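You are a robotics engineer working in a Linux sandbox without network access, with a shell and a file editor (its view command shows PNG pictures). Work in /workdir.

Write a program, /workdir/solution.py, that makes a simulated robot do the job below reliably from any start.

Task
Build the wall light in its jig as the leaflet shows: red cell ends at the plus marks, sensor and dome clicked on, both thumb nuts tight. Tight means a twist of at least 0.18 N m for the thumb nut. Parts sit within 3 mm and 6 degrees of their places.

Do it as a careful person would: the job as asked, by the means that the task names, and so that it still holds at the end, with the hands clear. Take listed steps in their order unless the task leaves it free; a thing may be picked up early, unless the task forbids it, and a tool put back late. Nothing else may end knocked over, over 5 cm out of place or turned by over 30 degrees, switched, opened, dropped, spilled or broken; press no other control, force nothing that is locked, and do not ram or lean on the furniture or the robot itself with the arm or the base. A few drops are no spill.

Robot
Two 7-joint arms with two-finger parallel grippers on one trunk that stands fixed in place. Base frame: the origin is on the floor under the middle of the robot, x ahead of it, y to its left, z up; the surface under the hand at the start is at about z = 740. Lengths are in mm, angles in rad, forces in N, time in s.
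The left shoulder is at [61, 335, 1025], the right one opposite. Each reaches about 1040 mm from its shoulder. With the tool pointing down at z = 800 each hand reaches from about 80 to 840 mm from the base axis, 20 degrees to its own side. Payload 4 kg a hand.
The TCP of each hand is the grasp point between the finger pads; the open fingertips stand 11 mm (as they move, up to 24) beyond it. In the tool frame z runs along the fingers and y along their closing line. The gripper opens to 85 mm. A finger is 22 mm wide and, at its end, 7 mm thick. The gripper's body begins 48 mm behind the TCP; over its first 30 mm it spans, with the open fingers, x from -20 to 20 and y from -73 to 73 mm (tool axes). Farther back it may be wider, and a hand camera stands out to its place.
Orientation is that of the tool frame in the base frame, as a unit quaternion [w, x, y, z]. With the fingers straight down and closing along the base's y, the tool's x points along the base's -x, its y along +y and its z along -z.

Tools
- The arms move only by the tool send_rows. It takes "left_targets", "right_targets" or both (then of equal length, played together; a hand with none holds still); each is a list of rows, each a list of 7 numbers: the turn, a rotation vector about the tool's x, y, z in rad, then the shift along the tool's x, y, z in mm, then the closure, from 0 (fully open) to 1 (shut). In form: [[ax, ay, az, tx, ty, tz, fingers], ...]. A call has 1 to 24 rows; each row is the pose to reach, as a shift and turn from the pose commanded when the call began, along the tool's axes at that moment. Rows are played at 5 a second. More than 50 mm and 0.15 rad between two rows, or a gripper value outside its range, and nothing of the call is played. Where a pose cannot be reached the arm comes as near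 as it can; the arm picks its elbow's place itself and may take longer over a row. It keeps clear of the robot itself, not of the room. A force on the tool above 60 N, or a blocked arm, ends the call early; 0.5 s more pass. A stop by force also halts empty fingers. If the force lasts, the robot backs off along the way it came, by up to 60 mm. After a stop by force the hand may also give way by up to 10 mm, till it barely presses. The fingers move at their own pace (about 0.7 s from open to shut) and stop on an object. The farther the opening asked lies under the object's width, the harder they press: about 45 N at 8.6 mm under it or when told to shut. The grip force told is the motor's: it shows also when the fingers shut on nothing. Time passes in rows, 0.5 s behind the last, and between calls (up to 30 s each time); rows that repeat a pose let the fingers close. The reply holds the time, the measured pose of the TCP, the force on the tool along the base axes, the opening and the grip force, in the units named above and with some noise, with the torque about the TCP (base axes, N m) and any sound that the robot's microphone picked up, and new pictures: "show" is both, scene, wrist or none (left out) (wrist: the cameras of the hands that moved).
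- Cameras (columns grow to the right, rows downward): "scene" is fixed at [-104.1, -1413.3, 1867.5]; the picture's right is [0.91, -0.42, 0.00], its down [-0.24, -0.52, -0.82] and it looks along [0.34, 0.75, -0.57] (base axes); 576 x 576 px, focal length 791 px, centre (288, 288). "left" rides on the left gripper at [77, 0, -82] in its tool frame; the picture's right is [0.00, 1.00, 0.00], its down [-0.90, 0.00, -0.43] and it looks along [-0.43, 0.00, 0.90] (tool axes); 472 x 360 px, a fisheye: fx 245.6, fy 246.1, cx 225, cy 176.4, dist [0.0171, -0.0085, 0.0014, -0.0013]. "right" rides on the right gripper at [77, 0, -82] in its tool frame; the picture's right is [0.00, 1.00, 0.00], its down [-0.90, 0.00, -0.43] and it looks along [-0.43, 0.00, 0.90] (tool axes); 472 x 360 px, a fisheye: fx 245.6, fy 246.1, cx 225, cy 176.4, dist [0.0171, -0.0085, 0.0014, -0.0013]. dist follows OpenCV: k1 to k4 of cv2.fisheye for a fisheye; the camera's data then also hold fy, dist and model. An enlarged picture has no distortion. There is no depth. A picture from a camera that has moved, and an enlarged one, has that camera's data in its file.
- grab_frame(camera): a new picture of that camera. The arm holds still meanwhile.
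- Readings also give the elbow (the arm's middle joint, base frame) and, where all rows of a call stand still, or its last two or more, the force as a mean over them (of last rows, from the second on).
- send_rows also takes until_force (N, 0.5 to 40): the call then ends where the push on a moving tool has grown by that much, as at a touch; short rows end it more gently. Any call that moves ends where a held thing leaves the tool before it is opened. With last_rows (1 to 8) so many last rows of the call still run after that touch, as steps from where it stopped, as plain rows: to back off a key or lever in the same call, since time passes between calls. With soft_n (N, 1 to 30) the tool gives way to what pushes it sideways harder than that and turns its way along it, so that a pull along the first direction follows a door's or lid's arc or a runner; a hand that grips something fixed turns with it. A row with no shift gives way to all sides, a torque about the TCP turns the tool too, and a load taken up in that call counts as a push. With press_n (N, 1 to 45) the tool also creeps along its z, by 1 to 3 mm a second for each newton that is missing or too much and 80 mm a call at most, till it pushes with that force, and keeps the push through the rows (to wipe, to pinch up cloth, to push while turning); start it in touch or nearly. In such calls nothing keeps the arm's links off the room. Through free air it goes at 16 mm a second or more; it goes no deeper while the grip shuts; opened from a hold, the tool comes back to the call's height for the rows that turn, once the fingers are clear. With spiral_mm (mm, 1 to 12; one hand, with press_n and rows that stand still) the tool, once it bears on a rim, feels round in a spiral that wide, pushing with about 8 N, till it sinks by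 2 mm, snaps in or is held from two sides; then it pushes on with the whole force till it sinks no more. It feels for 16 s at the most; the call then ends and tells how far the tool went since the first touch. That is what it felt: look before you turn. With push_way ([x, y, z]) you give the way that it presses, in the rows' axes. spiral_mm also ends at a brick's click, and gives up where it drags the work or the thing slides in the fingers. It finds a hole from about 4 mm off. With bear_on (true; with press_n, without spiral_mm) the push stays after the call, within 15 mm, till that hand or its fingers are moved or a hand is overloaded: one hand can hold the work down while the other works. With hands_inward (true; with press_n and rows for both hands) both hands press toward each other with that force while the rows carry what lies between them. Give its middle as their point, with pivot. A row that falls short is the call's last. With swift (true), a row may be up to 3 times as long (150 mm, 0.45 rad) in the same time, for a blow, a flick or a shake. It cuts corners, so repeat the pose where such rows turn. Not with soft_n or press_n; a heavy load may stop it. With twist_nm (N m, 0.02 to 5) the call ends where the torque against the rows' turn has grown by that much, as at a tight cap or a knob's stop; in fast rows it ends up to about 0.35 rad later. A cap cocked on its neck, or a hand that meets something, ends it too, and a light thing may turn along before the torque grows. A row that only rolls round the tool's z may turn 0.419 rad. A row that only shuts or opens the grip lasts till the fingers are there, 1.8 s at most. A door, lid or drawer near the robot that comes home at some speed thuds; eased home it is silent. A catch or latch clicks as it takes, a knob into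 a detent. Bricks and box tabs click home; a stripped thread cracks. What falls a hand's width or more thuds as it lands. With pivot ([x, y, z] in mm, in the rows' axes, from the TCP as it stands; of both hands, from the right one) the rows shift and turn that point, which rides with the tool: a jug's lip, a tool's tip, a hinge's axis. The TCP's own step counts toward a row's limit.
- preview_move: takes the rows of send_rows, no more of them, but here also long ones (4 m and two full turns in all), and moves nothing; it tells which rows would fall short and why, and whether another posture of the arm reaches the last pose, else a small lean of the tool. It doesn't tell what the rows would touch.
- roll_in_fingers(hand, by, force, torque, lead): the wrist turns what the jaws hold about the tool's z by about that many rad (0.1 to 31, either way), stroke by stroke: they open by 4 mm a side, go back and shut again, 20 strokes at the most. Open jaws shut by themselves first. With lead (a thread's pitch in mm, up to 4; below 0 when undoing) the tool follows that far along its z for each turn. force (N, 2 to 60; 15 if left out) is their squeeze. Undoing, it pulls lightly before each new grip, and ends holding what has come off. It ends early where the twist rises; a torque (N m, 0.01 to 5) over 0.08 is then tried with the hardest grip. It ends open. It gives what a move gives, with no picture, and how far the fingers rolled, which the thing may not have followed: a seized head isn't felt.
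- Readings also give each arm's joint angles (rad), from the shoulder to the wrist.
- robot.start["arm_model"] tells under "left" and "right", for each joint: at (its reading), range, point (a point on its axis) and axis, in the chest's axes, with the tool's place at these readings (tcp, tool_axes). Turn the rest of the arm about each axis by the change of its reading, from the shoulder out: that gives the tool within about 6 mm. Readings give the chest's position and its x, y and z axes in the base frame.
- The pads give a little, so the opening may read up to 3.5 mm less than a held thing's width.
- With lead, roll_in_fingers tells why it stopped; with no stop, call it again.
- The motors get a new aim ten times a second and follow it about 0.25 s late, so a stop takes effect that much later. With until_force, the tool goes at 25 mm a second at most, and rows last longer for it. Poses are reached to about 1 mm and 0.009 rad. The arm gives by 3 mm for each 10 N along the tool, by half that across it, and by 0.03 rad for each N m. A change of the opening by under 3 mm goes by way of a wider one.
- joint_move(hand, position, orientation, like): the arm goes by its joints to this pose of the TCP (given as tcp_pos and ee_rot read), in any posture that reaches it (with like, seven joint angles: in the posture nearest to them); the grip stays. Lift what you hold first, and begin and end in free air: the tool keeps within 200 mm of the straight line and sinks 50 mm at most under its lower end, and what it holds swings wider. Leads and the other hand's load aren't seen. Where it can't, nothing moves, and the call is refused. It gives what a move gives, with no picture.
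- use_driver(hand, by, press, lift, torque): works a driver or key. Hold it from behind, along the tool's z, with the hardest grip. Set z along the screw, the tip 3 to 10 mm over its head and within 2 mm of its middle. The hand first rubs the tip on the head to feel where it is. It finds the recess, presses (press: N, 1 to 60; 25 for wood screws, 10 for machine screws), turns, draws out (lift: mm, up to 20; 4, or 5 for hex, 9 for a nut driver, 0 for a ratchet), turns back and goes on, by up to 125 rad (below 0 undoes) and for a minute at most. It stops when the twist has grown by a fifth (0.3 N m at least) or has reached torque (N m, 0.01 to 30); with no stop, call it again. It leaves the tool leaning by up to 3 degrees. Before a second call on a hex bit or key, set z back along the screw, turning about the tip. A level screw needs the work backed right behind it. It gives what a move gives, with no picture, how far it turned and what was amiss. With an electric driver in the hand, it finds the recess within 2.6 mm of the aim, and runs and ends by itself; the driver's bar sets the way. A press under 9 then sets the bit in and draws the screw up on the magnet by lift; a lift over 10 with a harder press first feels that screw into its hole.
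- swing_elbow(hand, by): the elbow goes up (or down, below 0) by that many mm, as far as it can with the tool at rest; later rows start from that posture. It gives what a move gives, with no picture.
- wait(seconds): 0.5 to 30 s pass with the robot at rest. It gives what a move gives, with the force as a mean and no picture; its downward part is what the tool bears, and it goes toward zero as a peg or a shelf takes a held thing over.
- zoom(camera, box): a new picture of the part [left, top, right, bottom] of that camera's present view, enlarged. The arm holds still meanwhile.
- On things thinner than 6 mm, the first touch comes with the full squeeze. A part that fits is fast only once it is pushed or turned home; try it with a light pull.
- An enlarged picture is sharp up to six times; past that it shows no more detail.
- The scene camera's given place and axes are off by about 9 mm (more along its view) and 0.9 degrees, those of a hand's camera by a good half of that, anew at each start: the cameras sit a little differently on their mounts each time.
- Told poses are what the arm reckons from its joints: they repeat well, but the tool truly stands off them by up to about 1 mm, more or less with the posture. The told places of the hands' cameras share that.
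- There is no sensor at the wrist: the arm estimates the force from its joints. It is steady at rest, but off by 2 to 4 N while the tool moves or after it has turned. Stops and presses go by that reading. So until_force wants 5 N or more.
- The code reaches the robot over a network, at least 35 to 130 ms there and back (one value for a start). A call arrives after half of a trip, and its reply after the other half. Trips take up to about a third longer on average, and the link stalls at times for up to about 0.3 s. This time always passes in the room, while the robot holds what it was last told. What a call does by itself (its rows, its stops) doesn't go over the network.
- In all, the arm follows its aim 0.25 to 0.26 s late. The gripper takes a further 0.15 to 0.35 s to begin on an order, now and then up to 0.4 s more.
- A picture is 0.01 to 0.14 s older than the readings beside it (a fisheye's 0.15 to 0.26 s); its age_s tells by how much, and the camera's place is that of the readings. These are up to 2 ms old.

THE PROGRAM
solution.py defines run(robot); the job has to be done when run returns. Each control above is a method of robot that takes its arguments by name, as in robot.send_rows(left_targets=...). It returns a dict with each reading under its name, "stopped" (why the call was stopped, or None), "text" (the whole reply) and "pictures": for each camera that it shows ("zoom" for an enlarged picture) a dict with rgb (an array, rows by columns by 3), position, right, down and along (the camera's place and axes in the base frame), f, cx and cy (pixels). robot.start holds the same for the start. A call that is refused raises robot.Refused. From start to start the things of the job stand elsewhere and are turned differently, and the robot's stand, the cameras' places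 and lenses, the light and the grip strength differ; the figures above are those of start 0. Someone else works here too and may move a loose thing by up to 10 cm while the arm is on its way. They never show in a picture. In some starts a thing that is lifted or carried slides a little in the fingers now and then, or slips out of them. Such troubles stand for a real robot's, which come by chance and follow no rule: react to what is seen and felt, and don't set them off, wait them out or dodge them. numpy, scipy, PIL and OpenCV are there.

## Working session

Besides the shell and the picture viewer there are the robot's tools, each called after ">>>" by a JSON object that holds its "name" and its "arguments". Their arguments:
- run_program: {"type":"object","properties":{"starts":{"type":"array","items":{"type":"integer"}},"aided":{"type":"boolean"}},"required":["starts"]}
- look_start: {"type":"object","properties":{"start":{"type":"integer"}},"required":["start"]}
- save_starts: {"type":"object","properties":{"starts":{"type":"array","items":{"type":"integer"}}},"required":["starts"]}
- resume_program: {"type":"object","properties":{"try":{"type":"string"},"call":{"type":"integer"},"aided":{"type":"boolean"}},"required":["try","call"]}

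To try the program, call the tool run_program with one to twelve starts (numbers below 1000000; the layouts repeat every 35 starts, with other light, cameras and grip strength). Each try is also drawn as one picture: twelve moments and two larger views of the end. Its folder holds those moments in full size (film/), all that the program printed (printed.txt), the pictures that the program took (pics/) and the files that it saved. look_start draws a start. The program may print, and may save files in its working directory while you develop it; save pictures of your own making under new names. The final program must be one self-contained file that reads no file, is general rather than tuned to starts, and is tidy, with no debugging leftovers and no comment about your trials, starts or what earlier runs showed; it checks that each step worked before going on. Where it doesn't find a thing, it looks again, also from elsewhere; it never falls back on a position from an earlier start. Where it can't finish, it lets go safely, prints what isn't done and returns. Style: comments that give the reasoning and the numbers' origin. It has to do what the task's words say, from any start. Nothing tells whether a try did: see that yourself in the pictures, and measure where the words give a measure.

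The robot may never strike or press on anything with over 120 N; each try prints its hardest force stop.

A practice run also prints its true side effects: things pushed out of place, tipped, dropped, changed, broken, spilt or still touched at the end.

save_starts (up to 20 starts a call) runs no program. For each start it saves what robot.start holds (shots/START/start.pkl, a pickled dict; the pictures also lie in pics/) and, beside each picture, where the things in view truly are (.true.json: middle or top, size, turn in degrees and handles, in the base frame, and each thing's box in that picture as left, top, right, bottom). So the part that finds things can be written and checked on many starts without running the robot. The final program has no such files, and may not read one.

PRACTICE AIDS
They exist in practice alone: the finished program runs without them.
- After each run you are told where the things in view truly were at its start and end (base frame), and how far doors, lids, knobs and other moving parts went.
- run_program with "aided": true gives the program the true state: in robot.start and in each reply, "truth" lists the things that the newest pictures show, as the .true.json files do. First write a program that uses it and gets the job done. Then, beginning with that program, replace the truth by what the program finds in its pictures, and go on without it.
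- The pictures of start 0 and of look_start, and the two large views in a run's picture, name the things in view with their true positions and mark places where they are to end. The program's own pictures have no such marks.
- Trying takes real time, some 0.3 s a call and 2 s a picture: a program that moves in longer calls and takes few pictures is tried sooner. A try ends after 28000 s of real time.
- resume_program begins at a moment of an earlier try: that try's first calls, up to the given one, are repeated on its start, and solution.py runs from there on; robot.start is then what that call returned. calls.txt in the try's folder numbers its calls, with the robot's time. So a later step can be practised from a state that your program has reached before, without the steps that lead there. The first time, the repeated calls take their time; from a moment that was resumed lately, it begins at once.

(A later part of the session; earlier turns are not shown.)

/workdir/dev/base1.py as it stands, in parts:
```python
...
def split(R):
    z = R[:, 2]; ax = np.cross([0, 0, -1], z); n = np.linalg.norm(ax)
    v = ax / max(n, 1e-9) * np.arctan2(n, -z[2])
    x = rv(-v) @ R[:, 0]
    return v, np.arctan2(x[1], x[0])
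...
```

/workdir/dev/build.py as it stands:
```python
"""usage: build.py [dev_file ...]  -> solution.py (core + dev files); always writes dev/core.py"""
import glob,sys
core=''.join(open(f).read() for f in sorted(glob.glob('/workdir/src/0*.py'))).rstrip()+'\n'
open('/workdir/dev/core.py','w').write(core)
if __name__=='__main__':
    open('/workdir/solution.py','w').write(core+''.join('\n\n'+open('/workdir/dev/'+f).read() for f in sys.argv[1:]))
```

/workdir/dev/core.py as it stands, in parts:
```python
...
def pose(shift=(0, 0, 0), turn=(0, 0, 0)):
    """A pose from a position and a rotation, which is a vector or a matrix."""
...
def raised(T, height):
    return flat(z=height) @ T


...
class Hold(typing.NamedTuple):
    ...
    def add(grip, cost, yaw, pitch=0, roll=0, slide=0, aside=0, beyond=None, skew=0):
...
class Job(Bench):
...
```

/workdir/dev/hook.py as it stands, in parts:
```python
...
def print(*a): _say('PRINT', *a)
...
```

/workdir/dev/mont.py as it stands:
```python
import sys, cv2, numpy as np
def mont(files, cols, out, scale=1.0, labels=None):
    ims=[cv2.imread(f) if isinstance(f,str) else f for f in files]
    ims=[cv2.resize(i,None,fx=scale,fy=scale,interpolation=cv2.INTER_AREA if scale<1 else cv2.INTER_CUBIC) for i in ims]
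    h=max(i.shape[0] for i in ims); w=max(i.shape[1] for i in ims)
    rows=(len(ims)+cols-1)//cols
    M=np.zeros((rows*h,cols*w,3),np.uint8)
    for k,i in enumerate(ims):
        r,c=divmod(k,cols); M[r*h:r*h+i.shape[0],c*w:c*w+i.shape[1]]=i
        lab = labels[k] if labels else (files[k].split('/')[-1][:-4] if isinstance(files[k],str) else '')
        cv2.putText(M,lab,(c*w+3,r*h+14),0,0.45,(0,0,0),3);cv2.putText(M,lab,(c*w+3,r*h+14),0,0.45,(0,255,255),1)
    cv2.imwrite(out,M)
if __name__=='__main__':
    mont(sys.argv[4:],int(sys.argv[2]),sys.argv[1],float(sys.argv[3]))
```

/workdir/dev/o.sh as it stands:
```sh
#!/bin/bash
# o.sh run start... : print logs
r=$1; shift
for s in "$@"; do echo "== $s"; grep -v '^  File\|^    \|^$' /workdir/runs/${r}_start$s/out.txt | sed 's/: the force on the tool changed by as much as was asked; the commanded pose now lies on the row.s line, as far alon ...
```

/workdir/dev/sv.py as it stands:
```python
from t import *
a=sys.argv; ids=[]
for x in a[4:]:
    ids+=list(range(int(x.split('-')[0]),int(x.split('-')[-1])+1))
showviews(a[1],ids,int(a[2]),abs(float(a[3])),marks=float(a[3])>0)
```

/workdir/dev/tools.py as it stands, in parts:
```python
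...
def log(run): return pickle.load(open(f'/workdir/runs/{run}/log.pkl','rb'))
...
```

View /workdir/tmp/m.png

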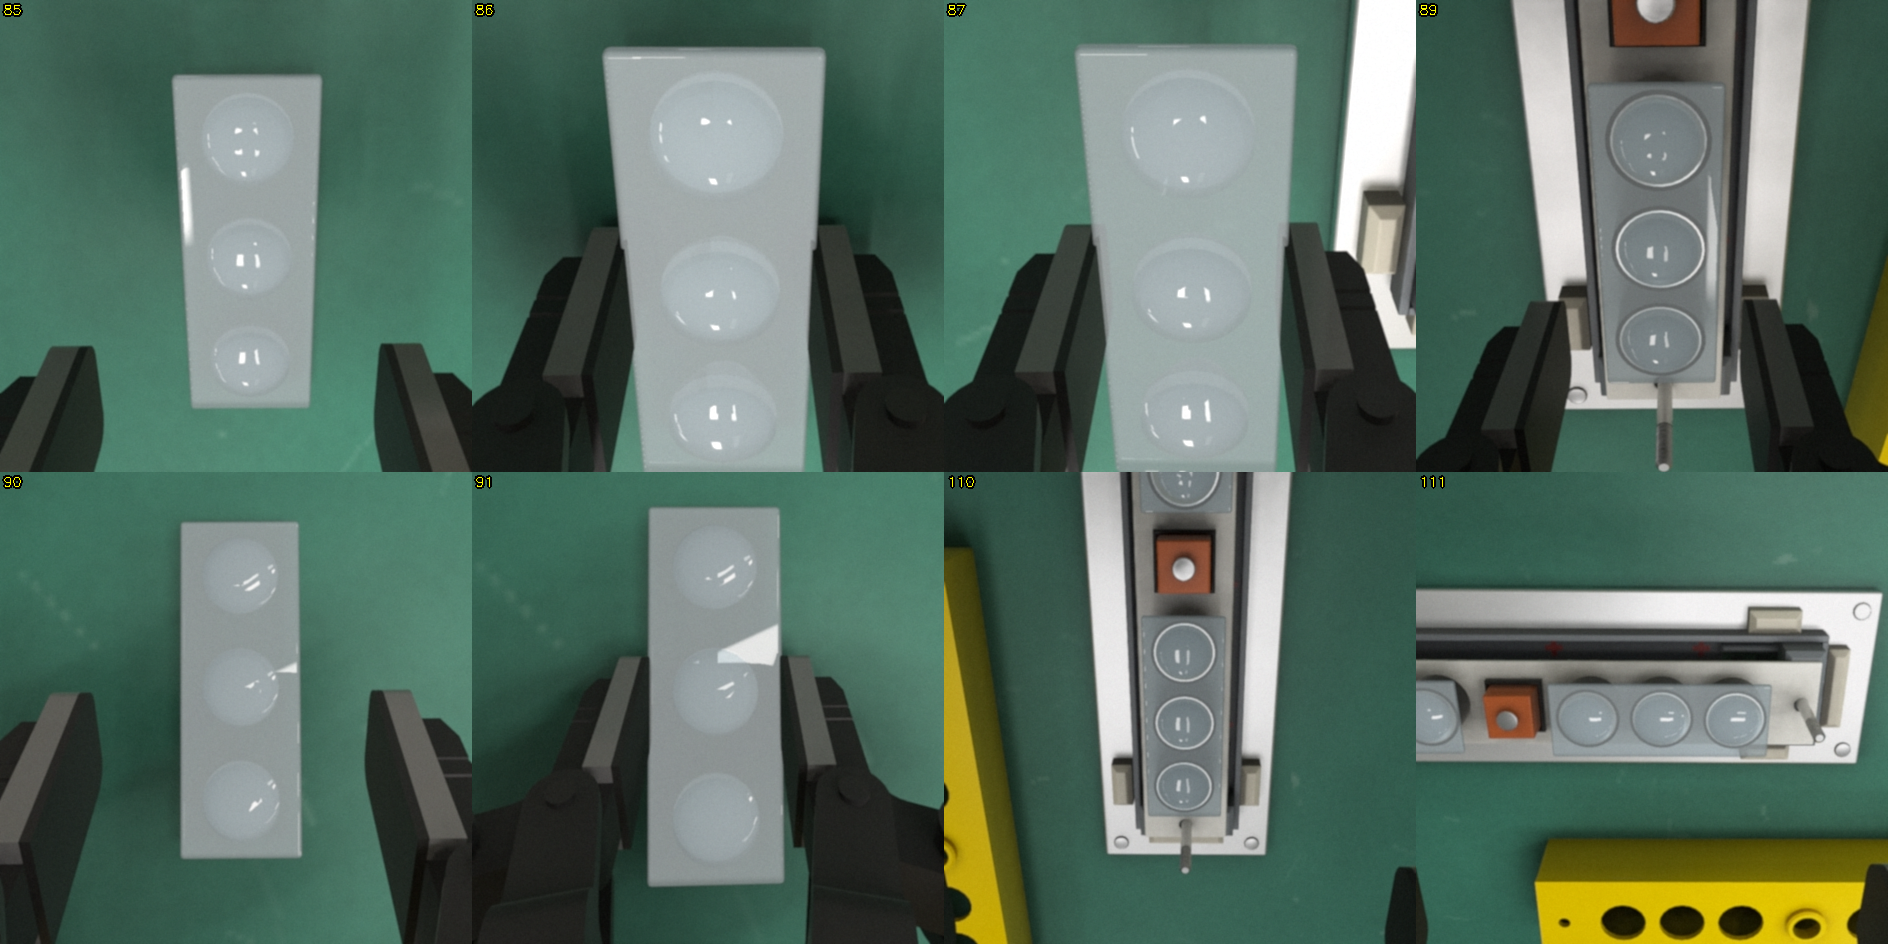

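```bash
cd /workdir/dev; cat > fast.py <<'E'
# dev only: leave the nuts on their studs unscrewed
def _screw(job, arm, step): arm.load = None; job.tight.add(step)
Job.screw = _screw
_seat = Job.seat
Job.seat = lambda job, step: raised(_seat(job, step), 5.2 * (step in job.tight))
E
cat > s.sh <<'E'
#!/bin/bash
for d in /workdir/runs/$1_start*; do echo "== ${d##*start}"; grep -E 'PRINT|EXAMINE|PUTDOWN|END|Error|sits=False|ok=False|calls=([5-9]|[1-9][0-9])|FAULT|thud|pop|crack' $d/out.txt | sed 's/; the commanded pose.*//' | cut -c1-${3:-170} | head -${2:-25}; done
E
chmod +x s.sh; python build.py hook.py fast.py
```

```text
(no output)
```

>>> {"name": "run_program", "arguments": {"starts": [0,18,23,9,21,26,6,34], "aided": true}}

```text
start 0: the program ran to its end; ended at 472 s after 284 calls; force stops 0; side effects: none; picture: runs/020_start0/film.png
truly, at the start (base frame, mm): back case middle [540.0, 354.0, 771.0], turned -172.0 degrees; light hood middle [621.0, -162.0, 761.0], turned 94.0 degrees; lamp strip middle [715.0, 40.0, 755.0], turned -90.0 degrees; lithium cell middle [448.0, 264.0, 752.0], turned -6.0 degrees; lithium cell middle [335.0, 121.0, 749.0], turned -101.0 degrees; lithium cell middle [502.0, 125.0, 749.0], turned -23.0 degrees; driver board middle [428.0, 71.0, 749.0], turned -73.0 degrees; reflector cup middle [381.0, -140.0, 748.0], turned -136.0 degrees; reflector cup middle [406.0, -336.0, 748.0], turned -172.0 degrees; reflector cup middle [444.0, -424.0, 748.0], turned 35.0 degrees; reflector cup middle [377.0, -77.0, 748.0], turned -151.0 degrees; reflector cup middle [453.0, -118.0, 748.0], turned -147.0 degrees; reflector cup middle [306.0, -114.0, 748.0], turned -46.0 degrees; triple lens middle [714.0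, -196.0, 745.0], turned -86.0 degrees; triple lens middle [849.0, -365.0, 745.0], turned 91.0 degrees; sensor block middle [627.0, 102.0, 749.0], turned -118.0 degrees
truly, at the end (base frame, mm): back case middle [533.0, -60.0, 777.0], turned -90.0 degrees; light hood middle [534.0, -60.0, 779.0], turned 90.0 degrees; triple lens middle [535.0, 4.0, 786.0], turned -90.0 degrees; triple lens middle [535.0, -126.0, 786.0], turned 90.0 degrees; sensor dome middle [534.0, -60.0, 805.0], turned 126.0 degrees; thumb nut middle [533.0, 67.0, 808.0], turned -165.0 degrees; thumb nut middle [533.0, -187.0, 808.0], turned -26.0 degrees

start 18: the program ran to its end; ended at 747 s after 345 calls; force stops 1, the hardest at 76 N; side effects: none; picture: runs/020_start18/film.png
truly, at the start (base frame, mm): back case middle [861.0, 332.0, 771.0], turned 75.0 degrees; light hood middle [739.0, -208.0, 761.0], turned -94.0 degrees; lamp strip middle [815.0, 40.0, 755.0], turned -90.0 degrees; lithium cell middle [459.0, 275.0, 749.0], turned -132.0 degrees; lithium cell middle [739.0, 94.0, 749.0], turned 40.0 degrees; lithium cell middle [514.0, 68.0, 749.0], turned -64.0 degrees; driver board middle [569.0, 321.0, 749.0], turned 47.0 degrees; reflector cup middle [507.0, -36.0, 748.0], turned -117.0 degrees; reflector cup middle [555.0, -336.0, 748.0], turned 111.0 degrees; reflector cup middle [601.0, -553.0, 748.0], turned -12.0 degrees; reflector cup middle [745.0, -388.0, 748.0], turned 103.0 degrees; reflector cup middle [511.0, -86.0, 748.0], turned 170.0 degrees; reflector cup middle [879.0, -391.0, 748.0], turned -123.0 degrees; triple lens middle [635.0, -303.0, 745.0], turned 138.0 degrees; triple lens middle [456.0, -151.0, 745.0], turned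 -3.0 degrees; sensor block middle [728.0, 268.0, 749.0], turned -31.0 degrees
truly, at the end (base frame, mm): back case middle [426.0, -7.0, 782.0], turned -27.0 degrees; light hood middle [741.0, -208.0, 761.0], turned -94.0 degrees; lamp strip middle [348.0, -2.0, 765.0], turned -84.0 degrees; lithium cell middle [476.0, -32.0, 768.0], turned -27.0 degrees; driver board middle [521.0, -55.0, 772.0], turned 153.0 degrees; reflector cup middle [489.0, -50.0, 749.0], turned -107.0 degrees; reflector cup middle [555.0, -336.0, 748.0], turned 111.0 degrees; reflector cup middle [601.0, -553.0, 748.0], turned -12.0 degrees; reflector cup middle [745.0, -388.0, 748.0], turned 103.0 degrees; reflector cup middle [511.0, -86.0, 748.0], turned 170.0 degrees; reflector cup middle [879.0, -391.0, 748.0], turned -123.0 degrees; triple lens middle [635.0, -303.0, 745.0], turned 138.0 degrees; triple lens middle [456.0, -151.0, 745.0], turned -3.0 degrees; sensor block middle [728.0, 268.0, 749.0], turned -31.0 degrees; sensor dome middle [657.0, -413.0, 749.0], turned 83.0 degrees; thumb nut middle [647.0, 357.0, 747.0], turned -76.0 degrees

start 23: the program ran to its end; ended at 529 s after 291 calls; force stops 0; side effects: none; picture: runs/020_start23/film.png
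truly, at the start (base frame, mm): back case middle [642.0, 282.0, 771.0], turned -92.0 degrees; light hood middle [631.0, -20.0, 761.0], turned -91.0 degrees; lamp strip middle [715.0, 240.0, 755.0], turned -90.0 degrees; lithium cell middle [502.0, 504.0, 752.0], turned -75.0 degrees; lithium cell middle [458.0, 384.0, 752.0], turned -164.0 degrees; lithium cell middle [330.0, 199.0, 749.0], turned 165.0 degrees; driver board middle [573.0, 329.0, 749.0], turned -155.0 degrees; reflector cup middle [426.0, 141.0, 748.0], turned -103.0 degrees; reflector cup middle [665.0, -213.0, 748.0], turned -112.0 degrees; reflector cup middle [566.0, -175.0, 748.0], turned -162.0 degrees; reflector cup middle [475.0, -70.0, 748.0], turned -179.0 degrees; reflector cup middle [462.0, -217.0, 748.0], turned -91.0 degrees; reflector cup middle [316.0, -117.0, 748.0], turned 57.0 degrees; triple lens middle [412.0, -17.0, 745.0], turned -103.0 degrees; triple lens middle [818.0, -161.0, 745.0], turned 93.0 degrees; sensor block middle [362.0, 449.0, 749.0], turned -66.0 degrees
truly, at the end (base frame, mm): back case middle [533.0, 141.0, 777.0], turned -90.0 degrees; light hood middle [534.0, 141.0, 779.0], turned -90.0 degrees; lamp strip middle [533.0, 141.0, 774.0], turned -90.0 degrees; reflector cup middle [533.0, 45.0, 781.0], turned -148.0 degrees; reflector cup middle [533.0, 238.0, 781.0], turned -112.0 degrees; reflector cup middle [533.0, 207.0, 781.0], turned -163.0 degrees; reflector cup middle [533.0, 107.0, 781.0], turned 127.0 degrees; reflector cup middle [533.0, 76.0, 781.0], turned -91.0 degrees; reflector cup middle [533.0, 176.0, 781.0], turned 59.0 degrees; triple lens middle [533.0, 77.0, 786.0], turned -91.0 degrees; triple lens middle [534.0, 208.0,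 786.0], turned 90.0 degrees; sensor dome middle [534.0, 141.0, 805.0], turned 170.0 degrees; thumb nut middle [534.0, 14.0, 808.0], turned 131.0 degrees; thumb nut middle [533.0, 268.0, 808.0], turned 19.0 degrees; lower shell middle [513.0, -541.0, 751.0], turned -90.0 degrees; plug block middle [593.0, -470.0, 750.0], turned -90.0 degrees

start 9: the program ran to its end; ended at 646 s after 267 calls; force stops 0; side effects: none; picture: runs/020_start9/film.png
truly, at the start (base frame, mm): back case middle [811.0, 327.0, 771.0], turned 0.0 degrees; light hood middle [380.0, 82.0, 761.0], turned -99.0 degrees; lamp strip middle [717.0, 127.0, 755.0], turned -90.0 degrees; lithium cell middle [299.0, 345.0, 749.0], turned -166.0 degrees; lithium cell middle [448.0, 316.0, 752.0], turned 165.0 degrees; lithium cell middle [500.0, 231.0, 751.0], turned 145.0 degrees; driver board middle [775.0, 431.0, 749.0], turned -78.0 degrees; reflector cup middle [806.0, -274.0, 748.0], turned -56.0 degrees; reflector cup middle [533.0, -169.0, 748.0], turned -68.0 degrees; reflector cup middle [346.0, -151.0, 748.0], turned 150.0 degrees; reflector cup middle [440.0, -177.0, 748.0], turned 5.0 degrees; reflector cup middle [647.0, 66.0, 748.0], turned 14.0 degrees; reflector cup middle [695.0, -314.0, 748.0], turned 94.0 degrees; triple lens middle [645.0, -168.0, 745.0], turned 25.0 degrees; triple lens middle [506.0, -315.0, 745.0], turned -157.0 degrees; sensor block middle [577.0, 338.0, 749.0], turned 152.0 degrees
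truly, at the end (base frame, mm): back case middle [533.0, 40.0, 777.0], turned -90.0 degrees; light hood middle [380.0, 82.0, 761.0], turned -99.0 degrees; lamp strip middle [636.0, 101.0, 743.0], turned -100.0 degrees; lithium cell middle [533.0, 123.0, 759.0], turned -90.0 degrees; lithium cell middle [533.0, -16.0, 759.0], turned -90.0 degrees; lithium cell middle [533.0, 53.0, 759.0], turned -90.0 degrees; driver board middle [533.0, -64.0, 759.0], turned -90.0 degrees; reflector cup middle [735.0, -331.0, 748.0], turned -161.0 degrees; reflector cup middle [533.0, -169.0, 748.0], turned -68.0 degrees; reflector cup middle [346.0, -151.0, 748.0], turned 150.0 degrees; reflector cup middle [440.0, -178.0, 748.0], turned 6.0 degrees; reflector cup middle [599.0, 51.0, 749.0], turned 62.0 degrees; reflector cup middle [695.0, -314.0, 748.0], turned 94.0 degrees; triple lens middle [599.0, -204.0, 747.0], turned 27.0 degrees; triple lens middle [506.0, -315.0, 745.0], turned -157.0 degrees; sensor block middle [577.0, 338.0, 749.0], turned 152.0 degrees

start 21: the program ran to its end; ended at 427 s after 260 calls; force stops 0; side effects: none; picture: runs/020_start21/film.png
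truly, at the start (base frame, mm): back case middle [635.0, 282.0, 771.0], turned -94.0 degrees; light hood middle [630.0, -65.0, 761.0], turned -89.0 degrees; lamp strip middle [715.0, 190.0, 755.0], turned -90.0 degrees; lithium cell middle [386.0, 375.0, 749.0], turned -51.0 degrees; lithium cell middle [550.0, 287.0, 749.0], turned -126.0 degrees; lithium cell middle [400.0, 139.0, 749.0], turned -69.0 degrees; driver board middle [753.0, 381.0, 749.0], turned 125.0 degrees; reflector cup middle [693.0, -281.0, 748.0], turned -168.0 degrees; reflector cup middle [400.0, -77.0, 748.0], turned 107.0 degrees; reflector cup middle [471.0, -140.0, 748.0], turned -60.0 degrees; reflector cup middle [342.0, 55.0, 748.0], turned -5.0 degrees; reflector cup middle [432.0, -233.0, 748.0], turned -42.0 degrees; reflector cup middle [619.0, -395.0, 748.0], turned 152.0 degrees; triple lens middle [711.0, -14.0, 745.0], turned -119.0 degrees; triple lens middle [803.0, -164.0, 745.0], turned -19.0 degrees; sensor block middle [336.0, 295.0, 749.0], turned 107.0 degrees
truly, at the end (base frame, mm): back case middle [533.0, 90.0, 777.0], turned -90.0 degrees; light hood middle [533.0, 91.0, 779.0], turned -90.0 degrees; lamp strip middle [533.0, 90.0, 774.0], turned -90.0 degrees; lithium cell middle [533.0, 104.0, 759.0], turned -90.0 degrees; lithium cell middle [532.0, 173.0, 759.0], turned -90.0 degrees; lithium cell middle [534.0, 35.0, 759.0], turned -90.0 degrees; driver board middle [534.0, -14.0, 759.0], turned 90.0 degrees; reflector cup middle [534.0, 56.0, 781.0], turned 107.0 degrees; reflector cup middle [533.0, 186.0, 781.0], turned -51.0 degrees; triple lens middle [534.0, 156.0, 786.0], turned -90.0 degrees; triple lens middle [534.0, 26.0, 786.0], turned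 -90.0 degrees; sensor block middle [533.0, 90.0, 782.0], turned 90.0 degrees; sensor dome middle [533.0, 91.0, 805.0], turned -1.0 degrees; thumb nut middle [532.0, 217.0, 808.0], turned -5.0 degrees; lower shell middle [513.0, -591.0, 751.0], turned -90.0 degrees; plug block middle [593.0, -520.0, 750.0], turned -90.0 degrees

start 26: the program ran to its end; ended at 874 s after 528 calls; force stops 0; side effects: none; picture: runs/020_start26/film.png
truly, at the start (base frame, mm): back case middle [677.0, 307.0, 771.0], turned -82.0 degrees; light hood middle [693.0, -31.0, 761.0], turned -93.0 degrees; lamp strip middle [765.0, 240.0, 755.0], turned -90.0 degrees; lithium cell middle [619.0, 540.0, 749.0], turned 12.0 degrees; lithium cell middle [558.0, 414.0, 753.0], turned 0.0 degrees; lithium cell middle [558.0, 366.0, 753.0], turned 0.0 degrees; driver board middle [862.0, 423.0, 749.0], turned -98.0 degrees; reflector cup middle [447.0, 19.0, 748.0], turned 39.0 degrees; reflector cup middle [710.0, -297.0, 748.0], turned -151.0 degrees; reflector cup middle [624.0, -121.0, 748.0], turned 24.0 degrees; reflector cup middle [404.0, -38.0, 748.0], turned 107.0 degrees; reflector cup middle [347.0, -75.0, 748.0], turned 51.0 degrees; reflector cup middle [787.0, -109.0, 748.0], turned -165.0 degrees; triple lens middle [784.0, 37.0, 745.0], turned -81.0 degrees; triple lens middle [764.0, -300.0, 745.0], turned 91.0 degrees; sensor block middle [700.0, 638.0, 749.0], turned -56.0 degrees
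truly, at the end (base frame, mm): back case middle [583.0, 140.0, 777.0], turned -90.0 degrees; light hood middle [584.0, 139.0, 779.0], turned -90.0 degrees; triple lens middle [582.0, 73.0, 786.0], turned -90.0 degrees; triple lens middle [582.0, 203.0, 786.0], turned 90.0 degrees; sensor dome middle [584.0, 139.0, 805.0], turned 108.0 degrees; thumb nut middle [583.0, 267.0, 808.0], turned -145.0 degrees; thumb nut middle [583.0, 13.0, 808.0], turned 143.0 degrees; lower shell middle [563.0, -541.0, 751.0], turned -90.0 degrees; plug block middle [643.0, -470.0, 750.0], turned -90.0 degrees; torch battery middle [648.0, -540.0, 752.0], turned -90.0 degrees

start 6: the program ran to its end; ended at 1702 s after 666 calls; force stops 0; side effects: none; picture: runs/020_start6/film.png
truly, at the start (base frame, mm): back case middle [632.0, 238.0, 771.0], turned -90.0 degrees; light hood middle [609.0, -127.0, 761.0], turned 88.0 degrees; lamp strip middle [715.0, 140.0, 755.0], turned -90.0 degrees; lithium cell middle [386.0, 278.0, 749.0], turned 106.0 degrees; lithium cell middle [508.0, 314.0, 753.0], turned 0.0 degrees; lithium cell middle [510.0, 214.0, 749.0], turned 0.0 degrees; driver board middle [449.0, 451.0, 749.0], turned 110.0 degrees; reflector cup middle [587.0, -374.0, 748.0], turned -5.0 degrees; reflector cup middle [687.0, -48.0, 748.0], turned 142.0 degrees; reflector cup middle [692.0, -238.0, 748.0], turned -169.0 degrees; reflector cup middle [412.0, -57.0, 748.0], turned 66.0 degrees; reflector cup middle [541.0, -318.0, 748.0], turned -131.0 degrees; reflector cup middle [817.0, -311.0, 748.0], turned 43.0 degrees; triple lens middle [424.0, 79.0, 745.0], turned 83.0 degrees; triple lens middle [689.0, -151.0, 745.0], turned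 99.0 degrees; sensor block middle [447.0, 181.0, 749.0], turned 100.0 degrees
truly, at the end (base frame, mm): back case middle [562.0, 38.0, 773.0], turned -91.0 degrees; light hood middle [406.0, -30.0, 761.0], turned 87.0 degrees; lamp strip middle [574.0, 38.0, 769.0], turned -92.0 degrees; reflector cup middle [589.0, -25.0, 755.0], turned -157.0 degrees; reflector cup middle [590.0, 2.0, 755.0], turned 50.0 degrees; reflector cup middle [610.0, 131.0, 755.0], turned 131.0 degrees; reflector cup middle [592.0, 73.0, 754.0], turned -49.0 degrees; reflector cup middle [594.0, -60.0, 753.0], turned 79.0 degrees; triple lens middle [603.0, 103.0, 745.0], turned 89.0 degrees; triple lens middle [611.0, -30.0, 745.0], turned 86.0 degrees; sensor dome middle [680.0, -357.0, 749.0], turned -4.0 degrees; thumb nut middle [719.0, 379.0, 747.0], turned -9.0 degrees; thumb nut middle [621.0, -430.0, 747.0], turned 88.0 degrees; lower shell middle [507.0, -641.0, 751.0], turned -91.0 degrees; plug block middle [593.0, -570.0, 750.0], turned -90.0 degrees; torch battery middle [598.0, -640.0, 752.0], turned -90.0 degrees

start 34: the program ran to its end; ended at 135 s after 67 calls; force stops 0; side effects: none; picture: runs/020_start34/film.png
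truly, at the start (base frame, mm): back case middle [696.0, 221.0, 771.0], turned -88.0 degrees; light hood middle [694.0, -144.0, 761.0], turned -91.0 degrees; lamp strip middle [765.0, 140.0, 755.0], turned -90.0 degrees; lithium cell middle [601.0, 370.0, 753.0], turned -160.0 degrees; lithium cell middle [558.0, 314.0, 753.0], turned 0.0 degrees; lithium cell middle [604.0, 222.0, 749.0], turned 170.0 degrees; driver board middle [831.0, 384.0, 749.0], turned 97.0 degrees; reflector cup middle [769.0, -227.0, 748.0], turned 123.0 degrees; reflector cup middle [367.0, -70.0, 748.0], turned 19.0 degrees; reflector cup middle [475.0, -240.0, 748.0], turned -70.0 degrees; reflector cup middle [586.0, -360.0, 748.0], turned -54.0 degrees; reflector cup middle [507.0, -28.0, 748.0], turned 117.0 degrees; reflector cup middle [453.0, -319.0, 748.0], turned 91.0 degrees; triple lens middle [774.0, -108.0, 745.0], turned -106.0 degrees; triple lens middle [588.0, -183.0, 745.0], turned 74.0 degrees; sensor block middle [686.0, 526.0, 749.0], turned 10.0 degrees
truly, at the end (base frame, mm): back case middle [584.0, 40.0, 777.0], turned -90.0 degrees; light hood middle [694.0, -144.0, 761.0], turned -91.0 degrees; lamp strip middle [765.0, 140.0, 755.0], turned -90.0 degrees; lithium cell middle [601.0, 370.0, 753.0], turned -160.0 degrees; lithium cell middle [513.0, 42.0, 749.0], turned -69.0 degrees; lithium cell middle [604.0, 222.0, 749.0], turned 170.0 degrees; driver board middle [584.0, -65.0, 759.0], turned 90.0 degrees; reflector cup middle [769.0, -227.0, 748.0], turned 123.0 degrees; reflector cup middle [367.0, -70.0, 748.0], turned 19.0 degrees; reflector cup middle [475.0, -240.0, 748.0], turned -70.0 degrees; reflector cup middle [586.0, -360.0, 748.0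], turned -54.0 degrees; reflector cup middle [507.0, -28.0, 748.0], turned 117.0 degrees; reflector cup middle [453.0, -319.0, 748.0], turned 91.0 degrees; triple lens middle [774.0, -108.0, 745.0], turned -106.0 degrees; triple lens middle [588.0, -183.0, 745.0], turned 74.0 degrees; sensor block middle [686.0, 526.0, 749.0], turned 10.0 degrees
```

```bash
cd /workdir/dev; ./s.sh 020
```

```text
== 0
[162 275] EXAMINE#0 v62 reflector cup [ 452. -119.  748.] -> [ 452.6 -118.9  748. ] tilt=0 m=1.01 cpu=2
[192 324] PRINT Trying again: the fingers closed to 24 mm where the lens was.
[200 335] EXAMINE#1 v75 lens [ 852. -362.  745.] -> [ 851.7 -361.3  745.2] tilt=0 m=1.28 cpu=7
[254 425] INSERT thumb nut ok=True calls=8
[263 440] PRINT Trying again: the thumb nut does not show between the fingers as it should.
[271 450] EXAMINE#2 v98 thumb nut [590. 247. 747.] -> [589.8 247.3 747.3] tilt=0 m=0.79 cpu=2
[283 469] PRINT The wall light is built.
[284 472] END real 787 cpu 42
== 18
[11 32] PUTDOWN [390.  60. 740.]
[35 78] PUTDOWN [430.   0. 740.]
[40 92] PRINT Trying again: the left arm did not arrive: stopped in row 11 (left hand): the arm was blocked (upper arm on something outside)
[49 105] EXAMINE#0 v21 driver board [431.  -0. 749.] -> [430.7  -0.3 749. ] tilt=0 m=1.85 cpu=17
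[124 249] INSERT lamp strip ok=False calls=16
[127 253] PRINT Trying again: the back case does not show as it should.
[127 253] PUTDOWN [340.   0. 740.]
[137 270] EXAMINE#1 v46 lamp strip [349.  -0. 755.] -> [349.1  -2.  763.8] tilt=11 m=1.76 cpu=11
[140 289] PRINT A driver board has left its seat.
[146 296] EXAMINE#2 v50 driver board [ 636. -166.  759.] -> None cpu=16
[150 317] EXAMINE#3 v52 driver board [ 634. -134.  746.] -> [ 639.3 -171.9  789.1] tilt=120 m=0.75 cpu=15
[152 334] PRINT A cell has left its seat.
[158 341] EXAMINE#4 v56 cell [ 635. -116.  759.] -> None cpu=3
[162 353] EXAMINE#5 v58 cell [812. -50. 748.] -> None cpu=3
[166 362] EXAMINE#6 v60 cell [457. -32. 749.] -> None cpu=3
[170 370] EXAMINE#7 v62 cell [634. -84. 746.] -> None cpu=3
[174 378] EXAMINE#8 v64 cell [ 635. -184.  746.] -> None cpu=3
[178 386] EXAMINE#9 v66 cell [634. -34. 746.] -> None cpu=3
[182 396] EXAMINE#10 v68 cell [634.  16. 746.] -> None cpu=3
[187 411] EXAMINE#11 v70 cell [634.  66. 746.] -> None cpu=3
[196 430] EXAMINE#12 v74 cell [505. -68. 748.] -> None cpu=3
[202 442] EXAMINE#13 v77 cell [496. -20. 749.] -> None cpu=4
[206 450] EXAMINE#14 v79 cell [422.   7. 749.] -> None cpu=3
[210 458] EXAMINE#15 v81 cell [312.  25. 748.] -> [353.   31.  757.5] tilt=4 m=0.87 cpu=3
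[212 464] PRINT A cell has left its seat.
== 21
[226 373] PRINT Trying again: the thumb nut does not show between the fingers as it should.
[234 382] EXAMINE#0 v87 thumb nut [ 564. -227.  747.] -> [ 563.3 -227.8  750.1] tilt=1 m=1.10 cpu=2
[259 424] PRINT The wall light is built.
[260 427] END real 701 cpu 32
== 23
[122 218] PRINT Trying again: the reflector cup is not where it was seen.
[131 233] EXAMINE#0 v51 reflector cup [ 446. -111.  748.] -> [ 445.3 -111.2  748. ] tilt=0 m=1.30 cpu=1
[201 364] PRINT Trying again: the fingers closed to 24 mm where the lens was.
[209 377] EXAMINE#1 v76 lens [ 822. -164.  748.] -> [ 821.2 -163.8  742.5] tilt=1 m=1.16 cpu=9
[223 411] SEAT lens shows=True sits=False off=[-2.85  0.04 -0.56] [-1 -8  2]
[290 526] PRINT The wall light is built.
[291 528] END real 846 cpu 44
== 26
[26 50] PUTDOWN [460. 110. 740.]
[97 171] INSERT lamp strip ok=True calls=10
[194 335] INSERT reflector cup ok=True calls=10
[197 338] SEAT reflector cup shows=True sits=False off=[ 4.21 -0.21 -0.9 ] [ 0 -2  0]
[221 372] INSERT reflector cup ok=False calls=16
[239 394] INSERT reflector cup ok=False calls=16
[239 394] PRINT Trying again: the reflector cup does not go into its seat.
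[239 394] PUTDOWN [470.   0. 740.]
[245 405] PRINT A reflector cup has left its seat.
[251 411] EXAMINE#0 v73 reflector cup [582. 230. 778.] -> [582.  235.7 779.7] tilt=0 m=0.93 cpu=2
[253 415] SEAT reflector cup shows=False sits=False off=[ 2.26  1.42 -0.11] [-5  1  0]
[253 415] PRINT A reflector cup has left its seat.
[259 422] EXAMINE#1 v77 reflector cup [582. 201. 779.] -> [583.4 203.7 780.7] tilt=6 m=0.91 cpu=2
[261 425] PRINT A reflector cup has left its seat.
[267 432] EXAMINE#2 v81 reflector cup [583. 170. 778.] -> [582.8 172.1 780.6] tilt=0 m=0.98 cpu=2
[341 564] SEAT hood shows=True sits=False off=[ 0.38  0.22 -2.82] [ 2 -2  0]
[358 599] PRINT Trying again: the dome is not where it was seen.
[366 610] EXAMINE#3 v115 dome [ 545. -234.  749.] -> [ 545.8 -234.8  749.4] tilt=0 m=0.86 cpu=1
[389 644] INSERT dome ok=False calls=16
[407 668] INSERT dome ok=False calls=16
[407 668] PRINT Trying again: the dome does not go into its seat.
[407 668] PUTDOWN [470.   0. 740.]
[430 713] PRINT Trying again: the thumb nut does not show between the fingers as it should.
[439 726] EXAMINE#4 v128 thumb nut [ 570. -334.  748.] -> [ 571.3 -332.2  747.3] tilt=0 m=0.79 cpu=2
[441 731] PRINT Trying again: the thumb nut is not where it was seen.
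== 34
[24 48] PUTDOWN [430.  10. 740.]
[50 103] PRINT Trying again: the left arm did not arrive: it fell short.
[50 103] PUTDOWN [420.  20. 740.]
[64 125] EXAMINE#0 v25 cell [505.  63. 748.] -> [512.9  40.  749.1] tilt=0 m=0.72 cpu=3
[66 131] PRINT Giving up: the left arm did not arrive: it fell short. Not done: cell, cell, cell, lamp strip, sensor, reflector cup, reflector cup, reflector cup, reflect
[67 135] END real 211 cpu 21
== 6
[87 164] INSERT lamp strip ok=True calls=8
[212 376] PRINT Trying again: the hood does not show between the fingers as it should.
[220 386] EXAMINE#0 v79 hood [ 619. -195.  760.] -> None cpu=13
[224 404] EXAMINE#1 v81 hood [534. -86. 747.] -> None cpu=15
[228 424] EXAMINE#2 v83 hood [534.  14. 747.] -> None cpu=11
[233 445] EXAMINE#3 v85 hood [534. 114. 747.] -> None cpu=13
[242 473] EXAMINE#4 v89 hood [ 616. -117.  748.] -> [ 619.4 -164.9  760.4] tilt=0 m=0.94 cpu=11
[266 516] INSERT hood ok=False calls=16
[269 520] PRINT Trying again: the lamp strip does not show as it should.
[269 520] PUTDOWN [410.   0. 740.]
[276 536] SEAT lens shows=False sits=False off=[-2.38 -1.18  0.41] [ -8   8 -15]
[276 536] PRINT A lens has left its seat.
[282 543] EXAMINE#5 v99 lens [601.  53. 748.] -> None cpu=8
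[287 559] EXAMINE#6 v101 lens [532. 107. 786.] -> None cpu=7
[291 574] EXAMINE#7 v103 lens [714. 141. 748.] -> None cpu=8
[295 588] EXAMINE#8 v105 lens [534.  64. 747.] -> None cpu=8
[300 603] EXAMINE#9 v107 lens [534. 164. 747.] -> None cpu=7
[304 614] EXAMINE#10 v109 lens [534.  14. 747.] -> None cpu=7
[308 626] EXAMINE#11 v111 lens [534. -36. 747.] -> None cpu=8
[312 638] EXAMINE#12 v113 lens [534. -86. 747.] -> None cpu=9
[318 657] EXAMINE#13 v116 lens [605. 104. 748.] -> None cpu=9
[322 674] EXAMINE#14 v118 lens [608. -31. 748.] -> None cpu=10
[329 696] EXAMINE#15 v121 lens [ 418. -167.  748.] -> [ 421.  -126.3  771.7] tilt=2 m=0.86 cpu=10
[331 708] SEAT lens shows=False sits=False off=[ 0.49  2.98 -0.22] [-17  -1 -26]
[331 708] PRINT A lens has left its seat.
== 9
[14 36] PRINT Trying again: the back case does not show in the hand as it should.
[14 36] PUTDOWN [450. -10. 740.]
[38 75] PUTDOWN [ 430. -100.  740.]
[97 186] PRINT Trying again: the lamp strip is not where it was seen.
[105 199] EXAMINE#0 v41 lamp strip [714. 139. 748.] -> None cpu=13
[109 216] EXAMINE#1 v43 lamp strip [637. 106. 754.] -> [636.  100.1 743.1] tilt=0 m=1.71 cpu=12
[113 237] PRINT Trying again: the fingers closed to 32 mm where the lamp strip was.
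[121 247] EXAMINE#2 v47 lamp strip [637.  98. 755.] -> [636.5 100.1 743.1] tilt=0 m=1.64 cpu=12
[125 268] PRINT Trying again: the fingers closed to 32 mm where the lamp strip was.
[133 278] EXAMINE#3 v51 lamp strip [632. 100. 748.] -> [636.4 100.7 743.1] tilt=0 m=1.65 cpu=10
[137 297] PRINT Trying again: the fingers closed to 32 mm where the lamp strip was.
[145 308] EXAMINE#4 v55 lamp strip [633. 101. 748.] -> [636.6 100.7 743.1] tilt=0 m=1.63 cpu=10
[149 332] PRINT Trying again: the fingers closed to 31 mm where the lamp strip was.
[157 342] EXAMINE#5 v59 lamp strip [634.  97. 748.] -> [636.5 100.1 743.1] tilt=0 m=1.67 cpu=12
[161 363] PRINT Trying again: the fingers closed to 32 mm where the lamp strip was.
[169 374] EXAMINE#6 v63 lamp strip [633. 100. 748.] -> [636.7 100.4 743.1] tilt=0 m=1.69 cpu=11
[173 394] PRINT Trying again: the fingers closed to 32 mm where the lamp strip was.
[181 404] EXAMINE#7 v67 lamp strip [637.  97. 754.] -> [636.4 100.  743.1] tilt=0 m=1.64 cpu=13
[186 428] PRINT Trying again: the fingers closed to 31 mm where the lamp strip was.
[194 439] EXAMINE#8 v71 lamp strip [633. 100. 748.] -> [636.7 100.6 743.1] tilt=0 m=1.63 cpu=10
[198 458] PRINT Trying again: the fingers closed to 32 mm where the lamp strip was.
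[206 468] EXAMINE#9 v75 lamp strip [634.  97. 748.] -> [636.9 100.4 743.1] tilt=0 m=1.69 cpu=12
[210 489] PRINT Trying again: the fingers closed to 32 mm where the lamp strip was.
[218 500] EXAMINE#10 v79 lamp strip [636. 105. 754.] -> [636.6 100.5 743.1] tilt=0 m=1.70 cpu=12
[222 521] PRINT Trying again: the fingers closed to 32 mm where the lamp strip was.
```

```bash
cd /workdir/dev; cat > r.sh <<'E'
#!/bin/bash
./o.sh $1 $2 | awk -F'[][ ]' -v a=$3 -v b=$4 '$2>=a && $2<=b' | grep -v "TOUCH$" | sed 's/; the commanded pose.*//; s/  */ /g; s/reflector //; s/lamp strip/strip/; s/back case/case/; s/thumb //' | cut -c1-190
E
chmod +x r.sh; ./r.sh 020 6 205 212; ./r.sh 020 6 242 272; echo; ./r.sh 020 18 36 42;  ./r.sh 020 18 99 130
```

```text
[205 365] fit#103 v73 strip m=1.99 d=[ 0.12 -0.4 -0.18] [0 0 1] z=770.8
[205 365] fit#104 v73 lens m=1.06 d=[ 0.27 -0.37 0.56] [-1 -7 0] z=781.4
[205 365] SEAT lens shows=True sits=True off=[ 0.61 -1.45 0.99] [ -1 -10 1]
[205 365] STEP 15 hood
[205 365] PICK hood [ 609. -127. 760.] tilt=0 right cost=0.8 open=72 lean=[-0. -0. 0.] yaw=88
[207 368] fit#105 v74 hood m=0.71 d=[ 0.48 -11.54 0.95] [ 0 1 20] z=740.2
[207 368] STEP 15 hood
[207 368] PICK hood [ 621. -127. 761.] tilt=0 right cost=0.8 open=72 lean=[-0. -0. 0.] yaw=89
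[209 370] fit#106 v75 hood m=0.71 d=[0.15 0.2 0.12] [0 0 3] z=740.3
[210 374] lowered err=[-0.2 0.1 -0.2] [ 4 0 -2] F=[ 0.1 -3.1 1.9]
[212 376] fit#107 v76 hood m=0.50 d=[ 1.22 0.01 -0.04] [0 1 1] z=740.3
[212 376] PRINT Trying again: the hood does not show between the fingers as it should.
[242 473] EXAMINE#4 v89 hood [ 616. -117. 748.] -> [ 619.4 -164.9 760.4] tilt=0 m=0.94 cpu=11
[242 473] STEP 15 hood
[242 473] PICK hood [ 619. -165. 760.] tilt=0 right cost=1.1 open=72 lean=[-0. -0. 0.] yaw=89
[244 486] fit#108 v90 hood m=1.17 d=[ 0.32 -0.78 0.14] [0 0 2] z=740.1
[245 490] lowered err=[ 0.2 0.3 -0.6] [-1 -1 -2] F=[1.7 0.4 2.6]
[247 492] fit#109 v91 hood m=0.66 d=[-0.06 0. -0.01] [0 0 0] z=740.1
[247 492] gripped w=54.1 dheld=[-0.43 0.05 0.26] [ 1 -2 2] F=[2.1 0. 1.5]
[250 495] fit#110 v92 hood m=0.69 d=[ 0.03 -0.01 -0.03] [0 0 0] z=827.5
[250 495] fit#111 v92 hood m=0.78 d=[ 2.2 -0.19 -3.7 ] [ 3 -56 7] z=823.8
[250 495] hold d=[ 2.2 -0.19 -3.7 ] [ 3 -56 7]
[250 495] fit#112 v93 strip m=1.69 d=[-0.07 0.04 -0.09] [0 0 0] z=770.7
[252 501] lowered err=[ 0.3 0.5 20.3] [7 2 5] F=[ 0.5 -1.4 2.1]
[254 503] lowered err=[ 0.1 0.5 20.3] [5 3 5] F=[-0.5 0.6 -0.9]
[256 505] lowered err=[ 0.3 0.9 20.6] [-2 -1 -4] F=[ 0.2 -1.1 -0.4]
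[258 508] lowered err=[-0.1 0.3 20.3] [-2 -1 -1] F=[-1.7 -0.7 1.2]
[260 510] lowered err=[ 0.1 0.2 20.2] [-2 -1 -2] F=[ 0.2 -0.6 0.1]
[262 512] lowered err=[-0.2 0.2 20.2] [-2 -1 -1] F=[-0.3 -0.6 1. ]
[264 514] lowered err=[-0. 0.1 20.2] [-2 -1 -1] F=[ 0.2 -1.1 2.2]
[266 516] lowered err=[ 0.1 -0.1 20.1] [-2 -1 -1] F=[-0.3 -0.7 0.3]
[266 516] INSERT hood ok=False calls=16
[269 520] fit#113 v94 hood m=0.57 d=[-0.68 -0.03 0.18] [ 0 -2 1] z=827.1
[269 520] fit#114 v94 hood m=0.70 d=[ 1.35 0.14 -1.33] [ 1 -49 -8] z=825.6
[269 520] hold d=[ 1.35 0.14 -1.33] [ 1 -49 -8]
[269 520] fit#115 v95 strip m=0.47 d=[-1.82 -1.53 0.38] [0 0 2] z=771.0
[269 520] PRINT Trying again: the strip does not show as it should.
[269 520] PUTDOWN [410. 0. 740.]
[271 526] lowered err=[ 0.5 -0.8 -0.1] [ 2 0 -1] F=[-2.3 -1.7 1.6]

[37 84] lowered err=[ 0. -0.1 -1.1] [ 3 4 -3] F=[ 0.7 -0.8 0. ]
[39 88] STEP 1 driver board
[39 88] PICK driver board [430. -0. 749.] tilt=0 right cost=5.1 open=32 lean=[-0. -0. 0.] yaw=60
[40 92] > send_rows {'swift': True} the left upper arm leant on something, up to 41 N / stops so far: 1 / stopped in row 11 (left hand): the arm was blocked (upper arm on something outside)
[40 92] PRINT Trying again: the left arm did not arrive: stopped in row 11 (left hand): the arm was blocked (upper arm on something outside)
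[41 93] > send_rows {} stops so far: 1
[42 94] > send_rows {} stops so far: 1
[99 217] > send_rows {} stops so far: 1
[100 217] fit#37 v37 case m=2.19 d=[-0.14 -0.32 0.37] [0 0 0] z=746.6
[100 217] fit#38 v37 cell m=1.20 d=[ 0.27 -0.6 0.23] [ 0 -16 1] z=749.7
[100 217] SEAT cell shows=True sits=True off=[ 0.03 -0.34 -0.94] [ -1 -20 1]
[100 217] STEP 5 strip
[100 217] PICK strip [816. 42. 755.] tilt=0 left cost=17.1 open=58 lean=[ 7. -29. 0.] yaw=-88
[101 221] > send_rows {'swift': True} stops so far: 1
[102 221] fit#39 v38 strip m=2.06 d=[1.09 0.11 0.44] [ 0 1 -1] z=752.1
[103 224] > send_rows {'until_force': 9} stops so far: 1
[103 224] lowered err=[-0.1 -0.4 -0. ] [ 2 -1 2] F=[-0.1 -1.2 -0.2]
[104 226] > send_rows {} stops so far: 1
[105 226] fit#40 v39 strip m=2.00 d=[ 0.09 -0. -0.15] [ 0 0 -1] z=752.0
[105 226] gripped w=40.9 dheld=[-0.26 -0.08 -0.46] [-1 -2 -3] F=[ 0.7 -1.3 0.4]
[106 229] > send_rows {} stops so far: 1
[108 229] fit#41 v40 strip m=2.03 d=[ 0.03 0.04 -0.06] [0 0 1] z=828.9
[108 229] fit#42 v40 strip m=2.03 d=[ 0.03 0.04 -0.12] [-2 0 1] z=828.8
[108 229] hold d=[ 0.03 0.04 -0.06] [0 0 1]
[108 229] fit#43 v41 case m=1.00 d=[ 0.46 1.93 -0.84] [ 0 0 -10] z=745.8
[109 231] > send_rows {} stops so far: 1
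[110 234] lowered err=[-0.5 -0.3 30.7] [ 4 -4 -4] F=[ 0.1 -0.1 0.2]
[111 235] > send_rows {} stops so far: 1
[112 236] lowered err=[-0.6 -0.6 23.8] [-3 0 -6] F=[-0.3 1.5 2.6]
[113 237] > send_rows {} stops so far: 1
[114 238] lowered err=[ 0.2 0.1 23.7] [ -6 -3 -16] F=[-2.2 0.4 0.5]
[115 239] > send_rows {} stops so far: 1
[116 240] lowered err=[ 0.3 0.7 23.8] [-8 -2 -8] F=[-0.7 -0.2 0.6]
[117 241] > send_rows {} stops so far: 1
[118 243] lowered err=[-0.3 -0.3 23.9] [-2 0 -9] F=[-1.6 -0.9 1. ]
[119 243] > send_rows {} stops so far: 1
[120 245] lowered err=[ 0.5 0.8 23.7] [ -3 -5 -11] F=[-0.9 1.1 1. ]
[121 246] > send_rows {} stops so far: 1
[122 247] lowered err=[-0.2 -0.3 23.6] [-6 -4 -7] F=[-2.8 0.1 0.6]
[123 248] > send_rows {} stops so far: 1
[124 249] lowered err=[-0.5 -0.1 23.8] [ -1 2 -10] F=[-0.7 1.1 -0.5]
[124 249] INSERT strip ok=False calls=16
[125 253] > send_rows {} stops so far: 1
[127 253] fit#44 v42 strip m=0.63 d=[0.25 0.43 0. ] [ 0 0 19] z=827.8
[127 253] fit#45 v42 strip m=0.64 d=[-1.28 0.37 -5.72] [ -8 -71 2] z=822.1
[127 253] hold d=[0.25 0.43 0. ] [ 0 0 19]
[127 253] fit#46 v43 case m=0.13 d=[0.7 1.48 0.69] [0 0 2] z=746.5
[127 253] PRINT Trying again: the case does not show as it should.
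[127 253] PUTDOWN [340. 0. 740.]
[128 258] > send_rows {} stops so far: 1
[129 259] > send_rows {} stops so far: 2, the hardest at 76 N / stopped in row 1 (left hand): the force on the tool passed its limit at 76 N (the readings are from after the stop)
[130 260] > send_rows {} stops so far: 2, the hardest at 76 N
```

```bash
cd /workdir/dev; cat > tr.py <<'E'
from tools import log
import sys
L=log(sys.argv[1]); a,b=map(int,sys.argv[2:4]); last={}
for i in range(a,b+1):
    n,k,r=L['calls'][i-1]; o=[]
    for t in r.get('truth',[]):
        if any(w in t['name'] for w in sys.argv[4:]):
            s=f"{t['name'].split()[-1]}{[int(x) for x in t['centre']]}y{t['yaw']:.0f}t{t.get('tilt')}"
            if s not in last: o.append(s); last[s]=1
    if o: print(i,' '.join(o))
E
python tr.py 020_start6 200 276 hood strip case; python tr.py 020_start18 99 130 strip case; python sv.py 020_start6 4 1 75 76 90 91 92 93 94 95
```

```text
200 case[534, 39, 777]y-90t0 hood[620, -196, 761]y89t0 strip[534, 39, 774]y-90t0
248 hood[634, -40, 848]y90t0
250 hood[633, -40, 848]y90t0
251 hood[534, 7, 843]y90t1
252 hood[534, 9, 794]y90t8
253 hood[533, 8, 796]y90t7
255 case[533, 39, 777]y-90t0 hood[534, 8, 796]y89t7
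256 hood[534, 9, 794]y89t8
257 hood[533, 8, 796]y90t8 strip[533, 39, 774]y-90t0
258 case[533, 40, 777]y-90t0 hood[532, 9, 794]y90t8
259 hood[534, 9, 796]y90t8
260 hood[534, 10, 794]y90t8
261 hood[532, 8, 796]y90t8
262 hood[533, 8, 794]y90t8
263 hood[533, 9, 796]y90t8
264 hood[533, 10, 794]y90t8
265 hood[534, 7, 797]y90t8
266 hood[534, 8, 794]y90t8
267 case[562, 38, 773]y-91t103 hood[633, -40, 846]y89t2 strip[574, 38, 769]y-92t126
270 hood[410, -32, 782]y90t0
271 hood[410, -33, 762]y90t1
272 hood[410, -33, 761]y90t0
99 case[634, -60, 777]y-90t0 strip[815, 40, 755]y-90t0
106 strip[718, -15, 832]y-90t0
109 strip[635, -61, 832]y-90t0
110 strip[635, -61, 802]y-90t4
111 strip[635, -61, 806]y-90t4
112 strip[635, -61, 793]y-90t8
113 strip[635, -61, 795]y-90t9
114 strip[636, -61, 793]y-91t8
116 case[634, -59, 777]y-90t0 strip[635, -60, 793]y-90t8
117 strip[635, -60, 795]y-90t9
119 strip[635, -60, 794]y-90t9
123 strip[635, -61, 794]y-90t9
124 case[633, -60, 777]y-90t0
125 case[647, -47, 796]y-45t16 strip[723, -15, 838]y-85t13
128 case[430, -6, 805]y-26t15 strip[347, -1, 789]y-87t15
129 case[427, -7, 782]y-28t5 strip[349, 0, 789]y-86t15
130 case[426, -7, 782]y-27t5 strip[348, -2, 765]y-84t12
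```

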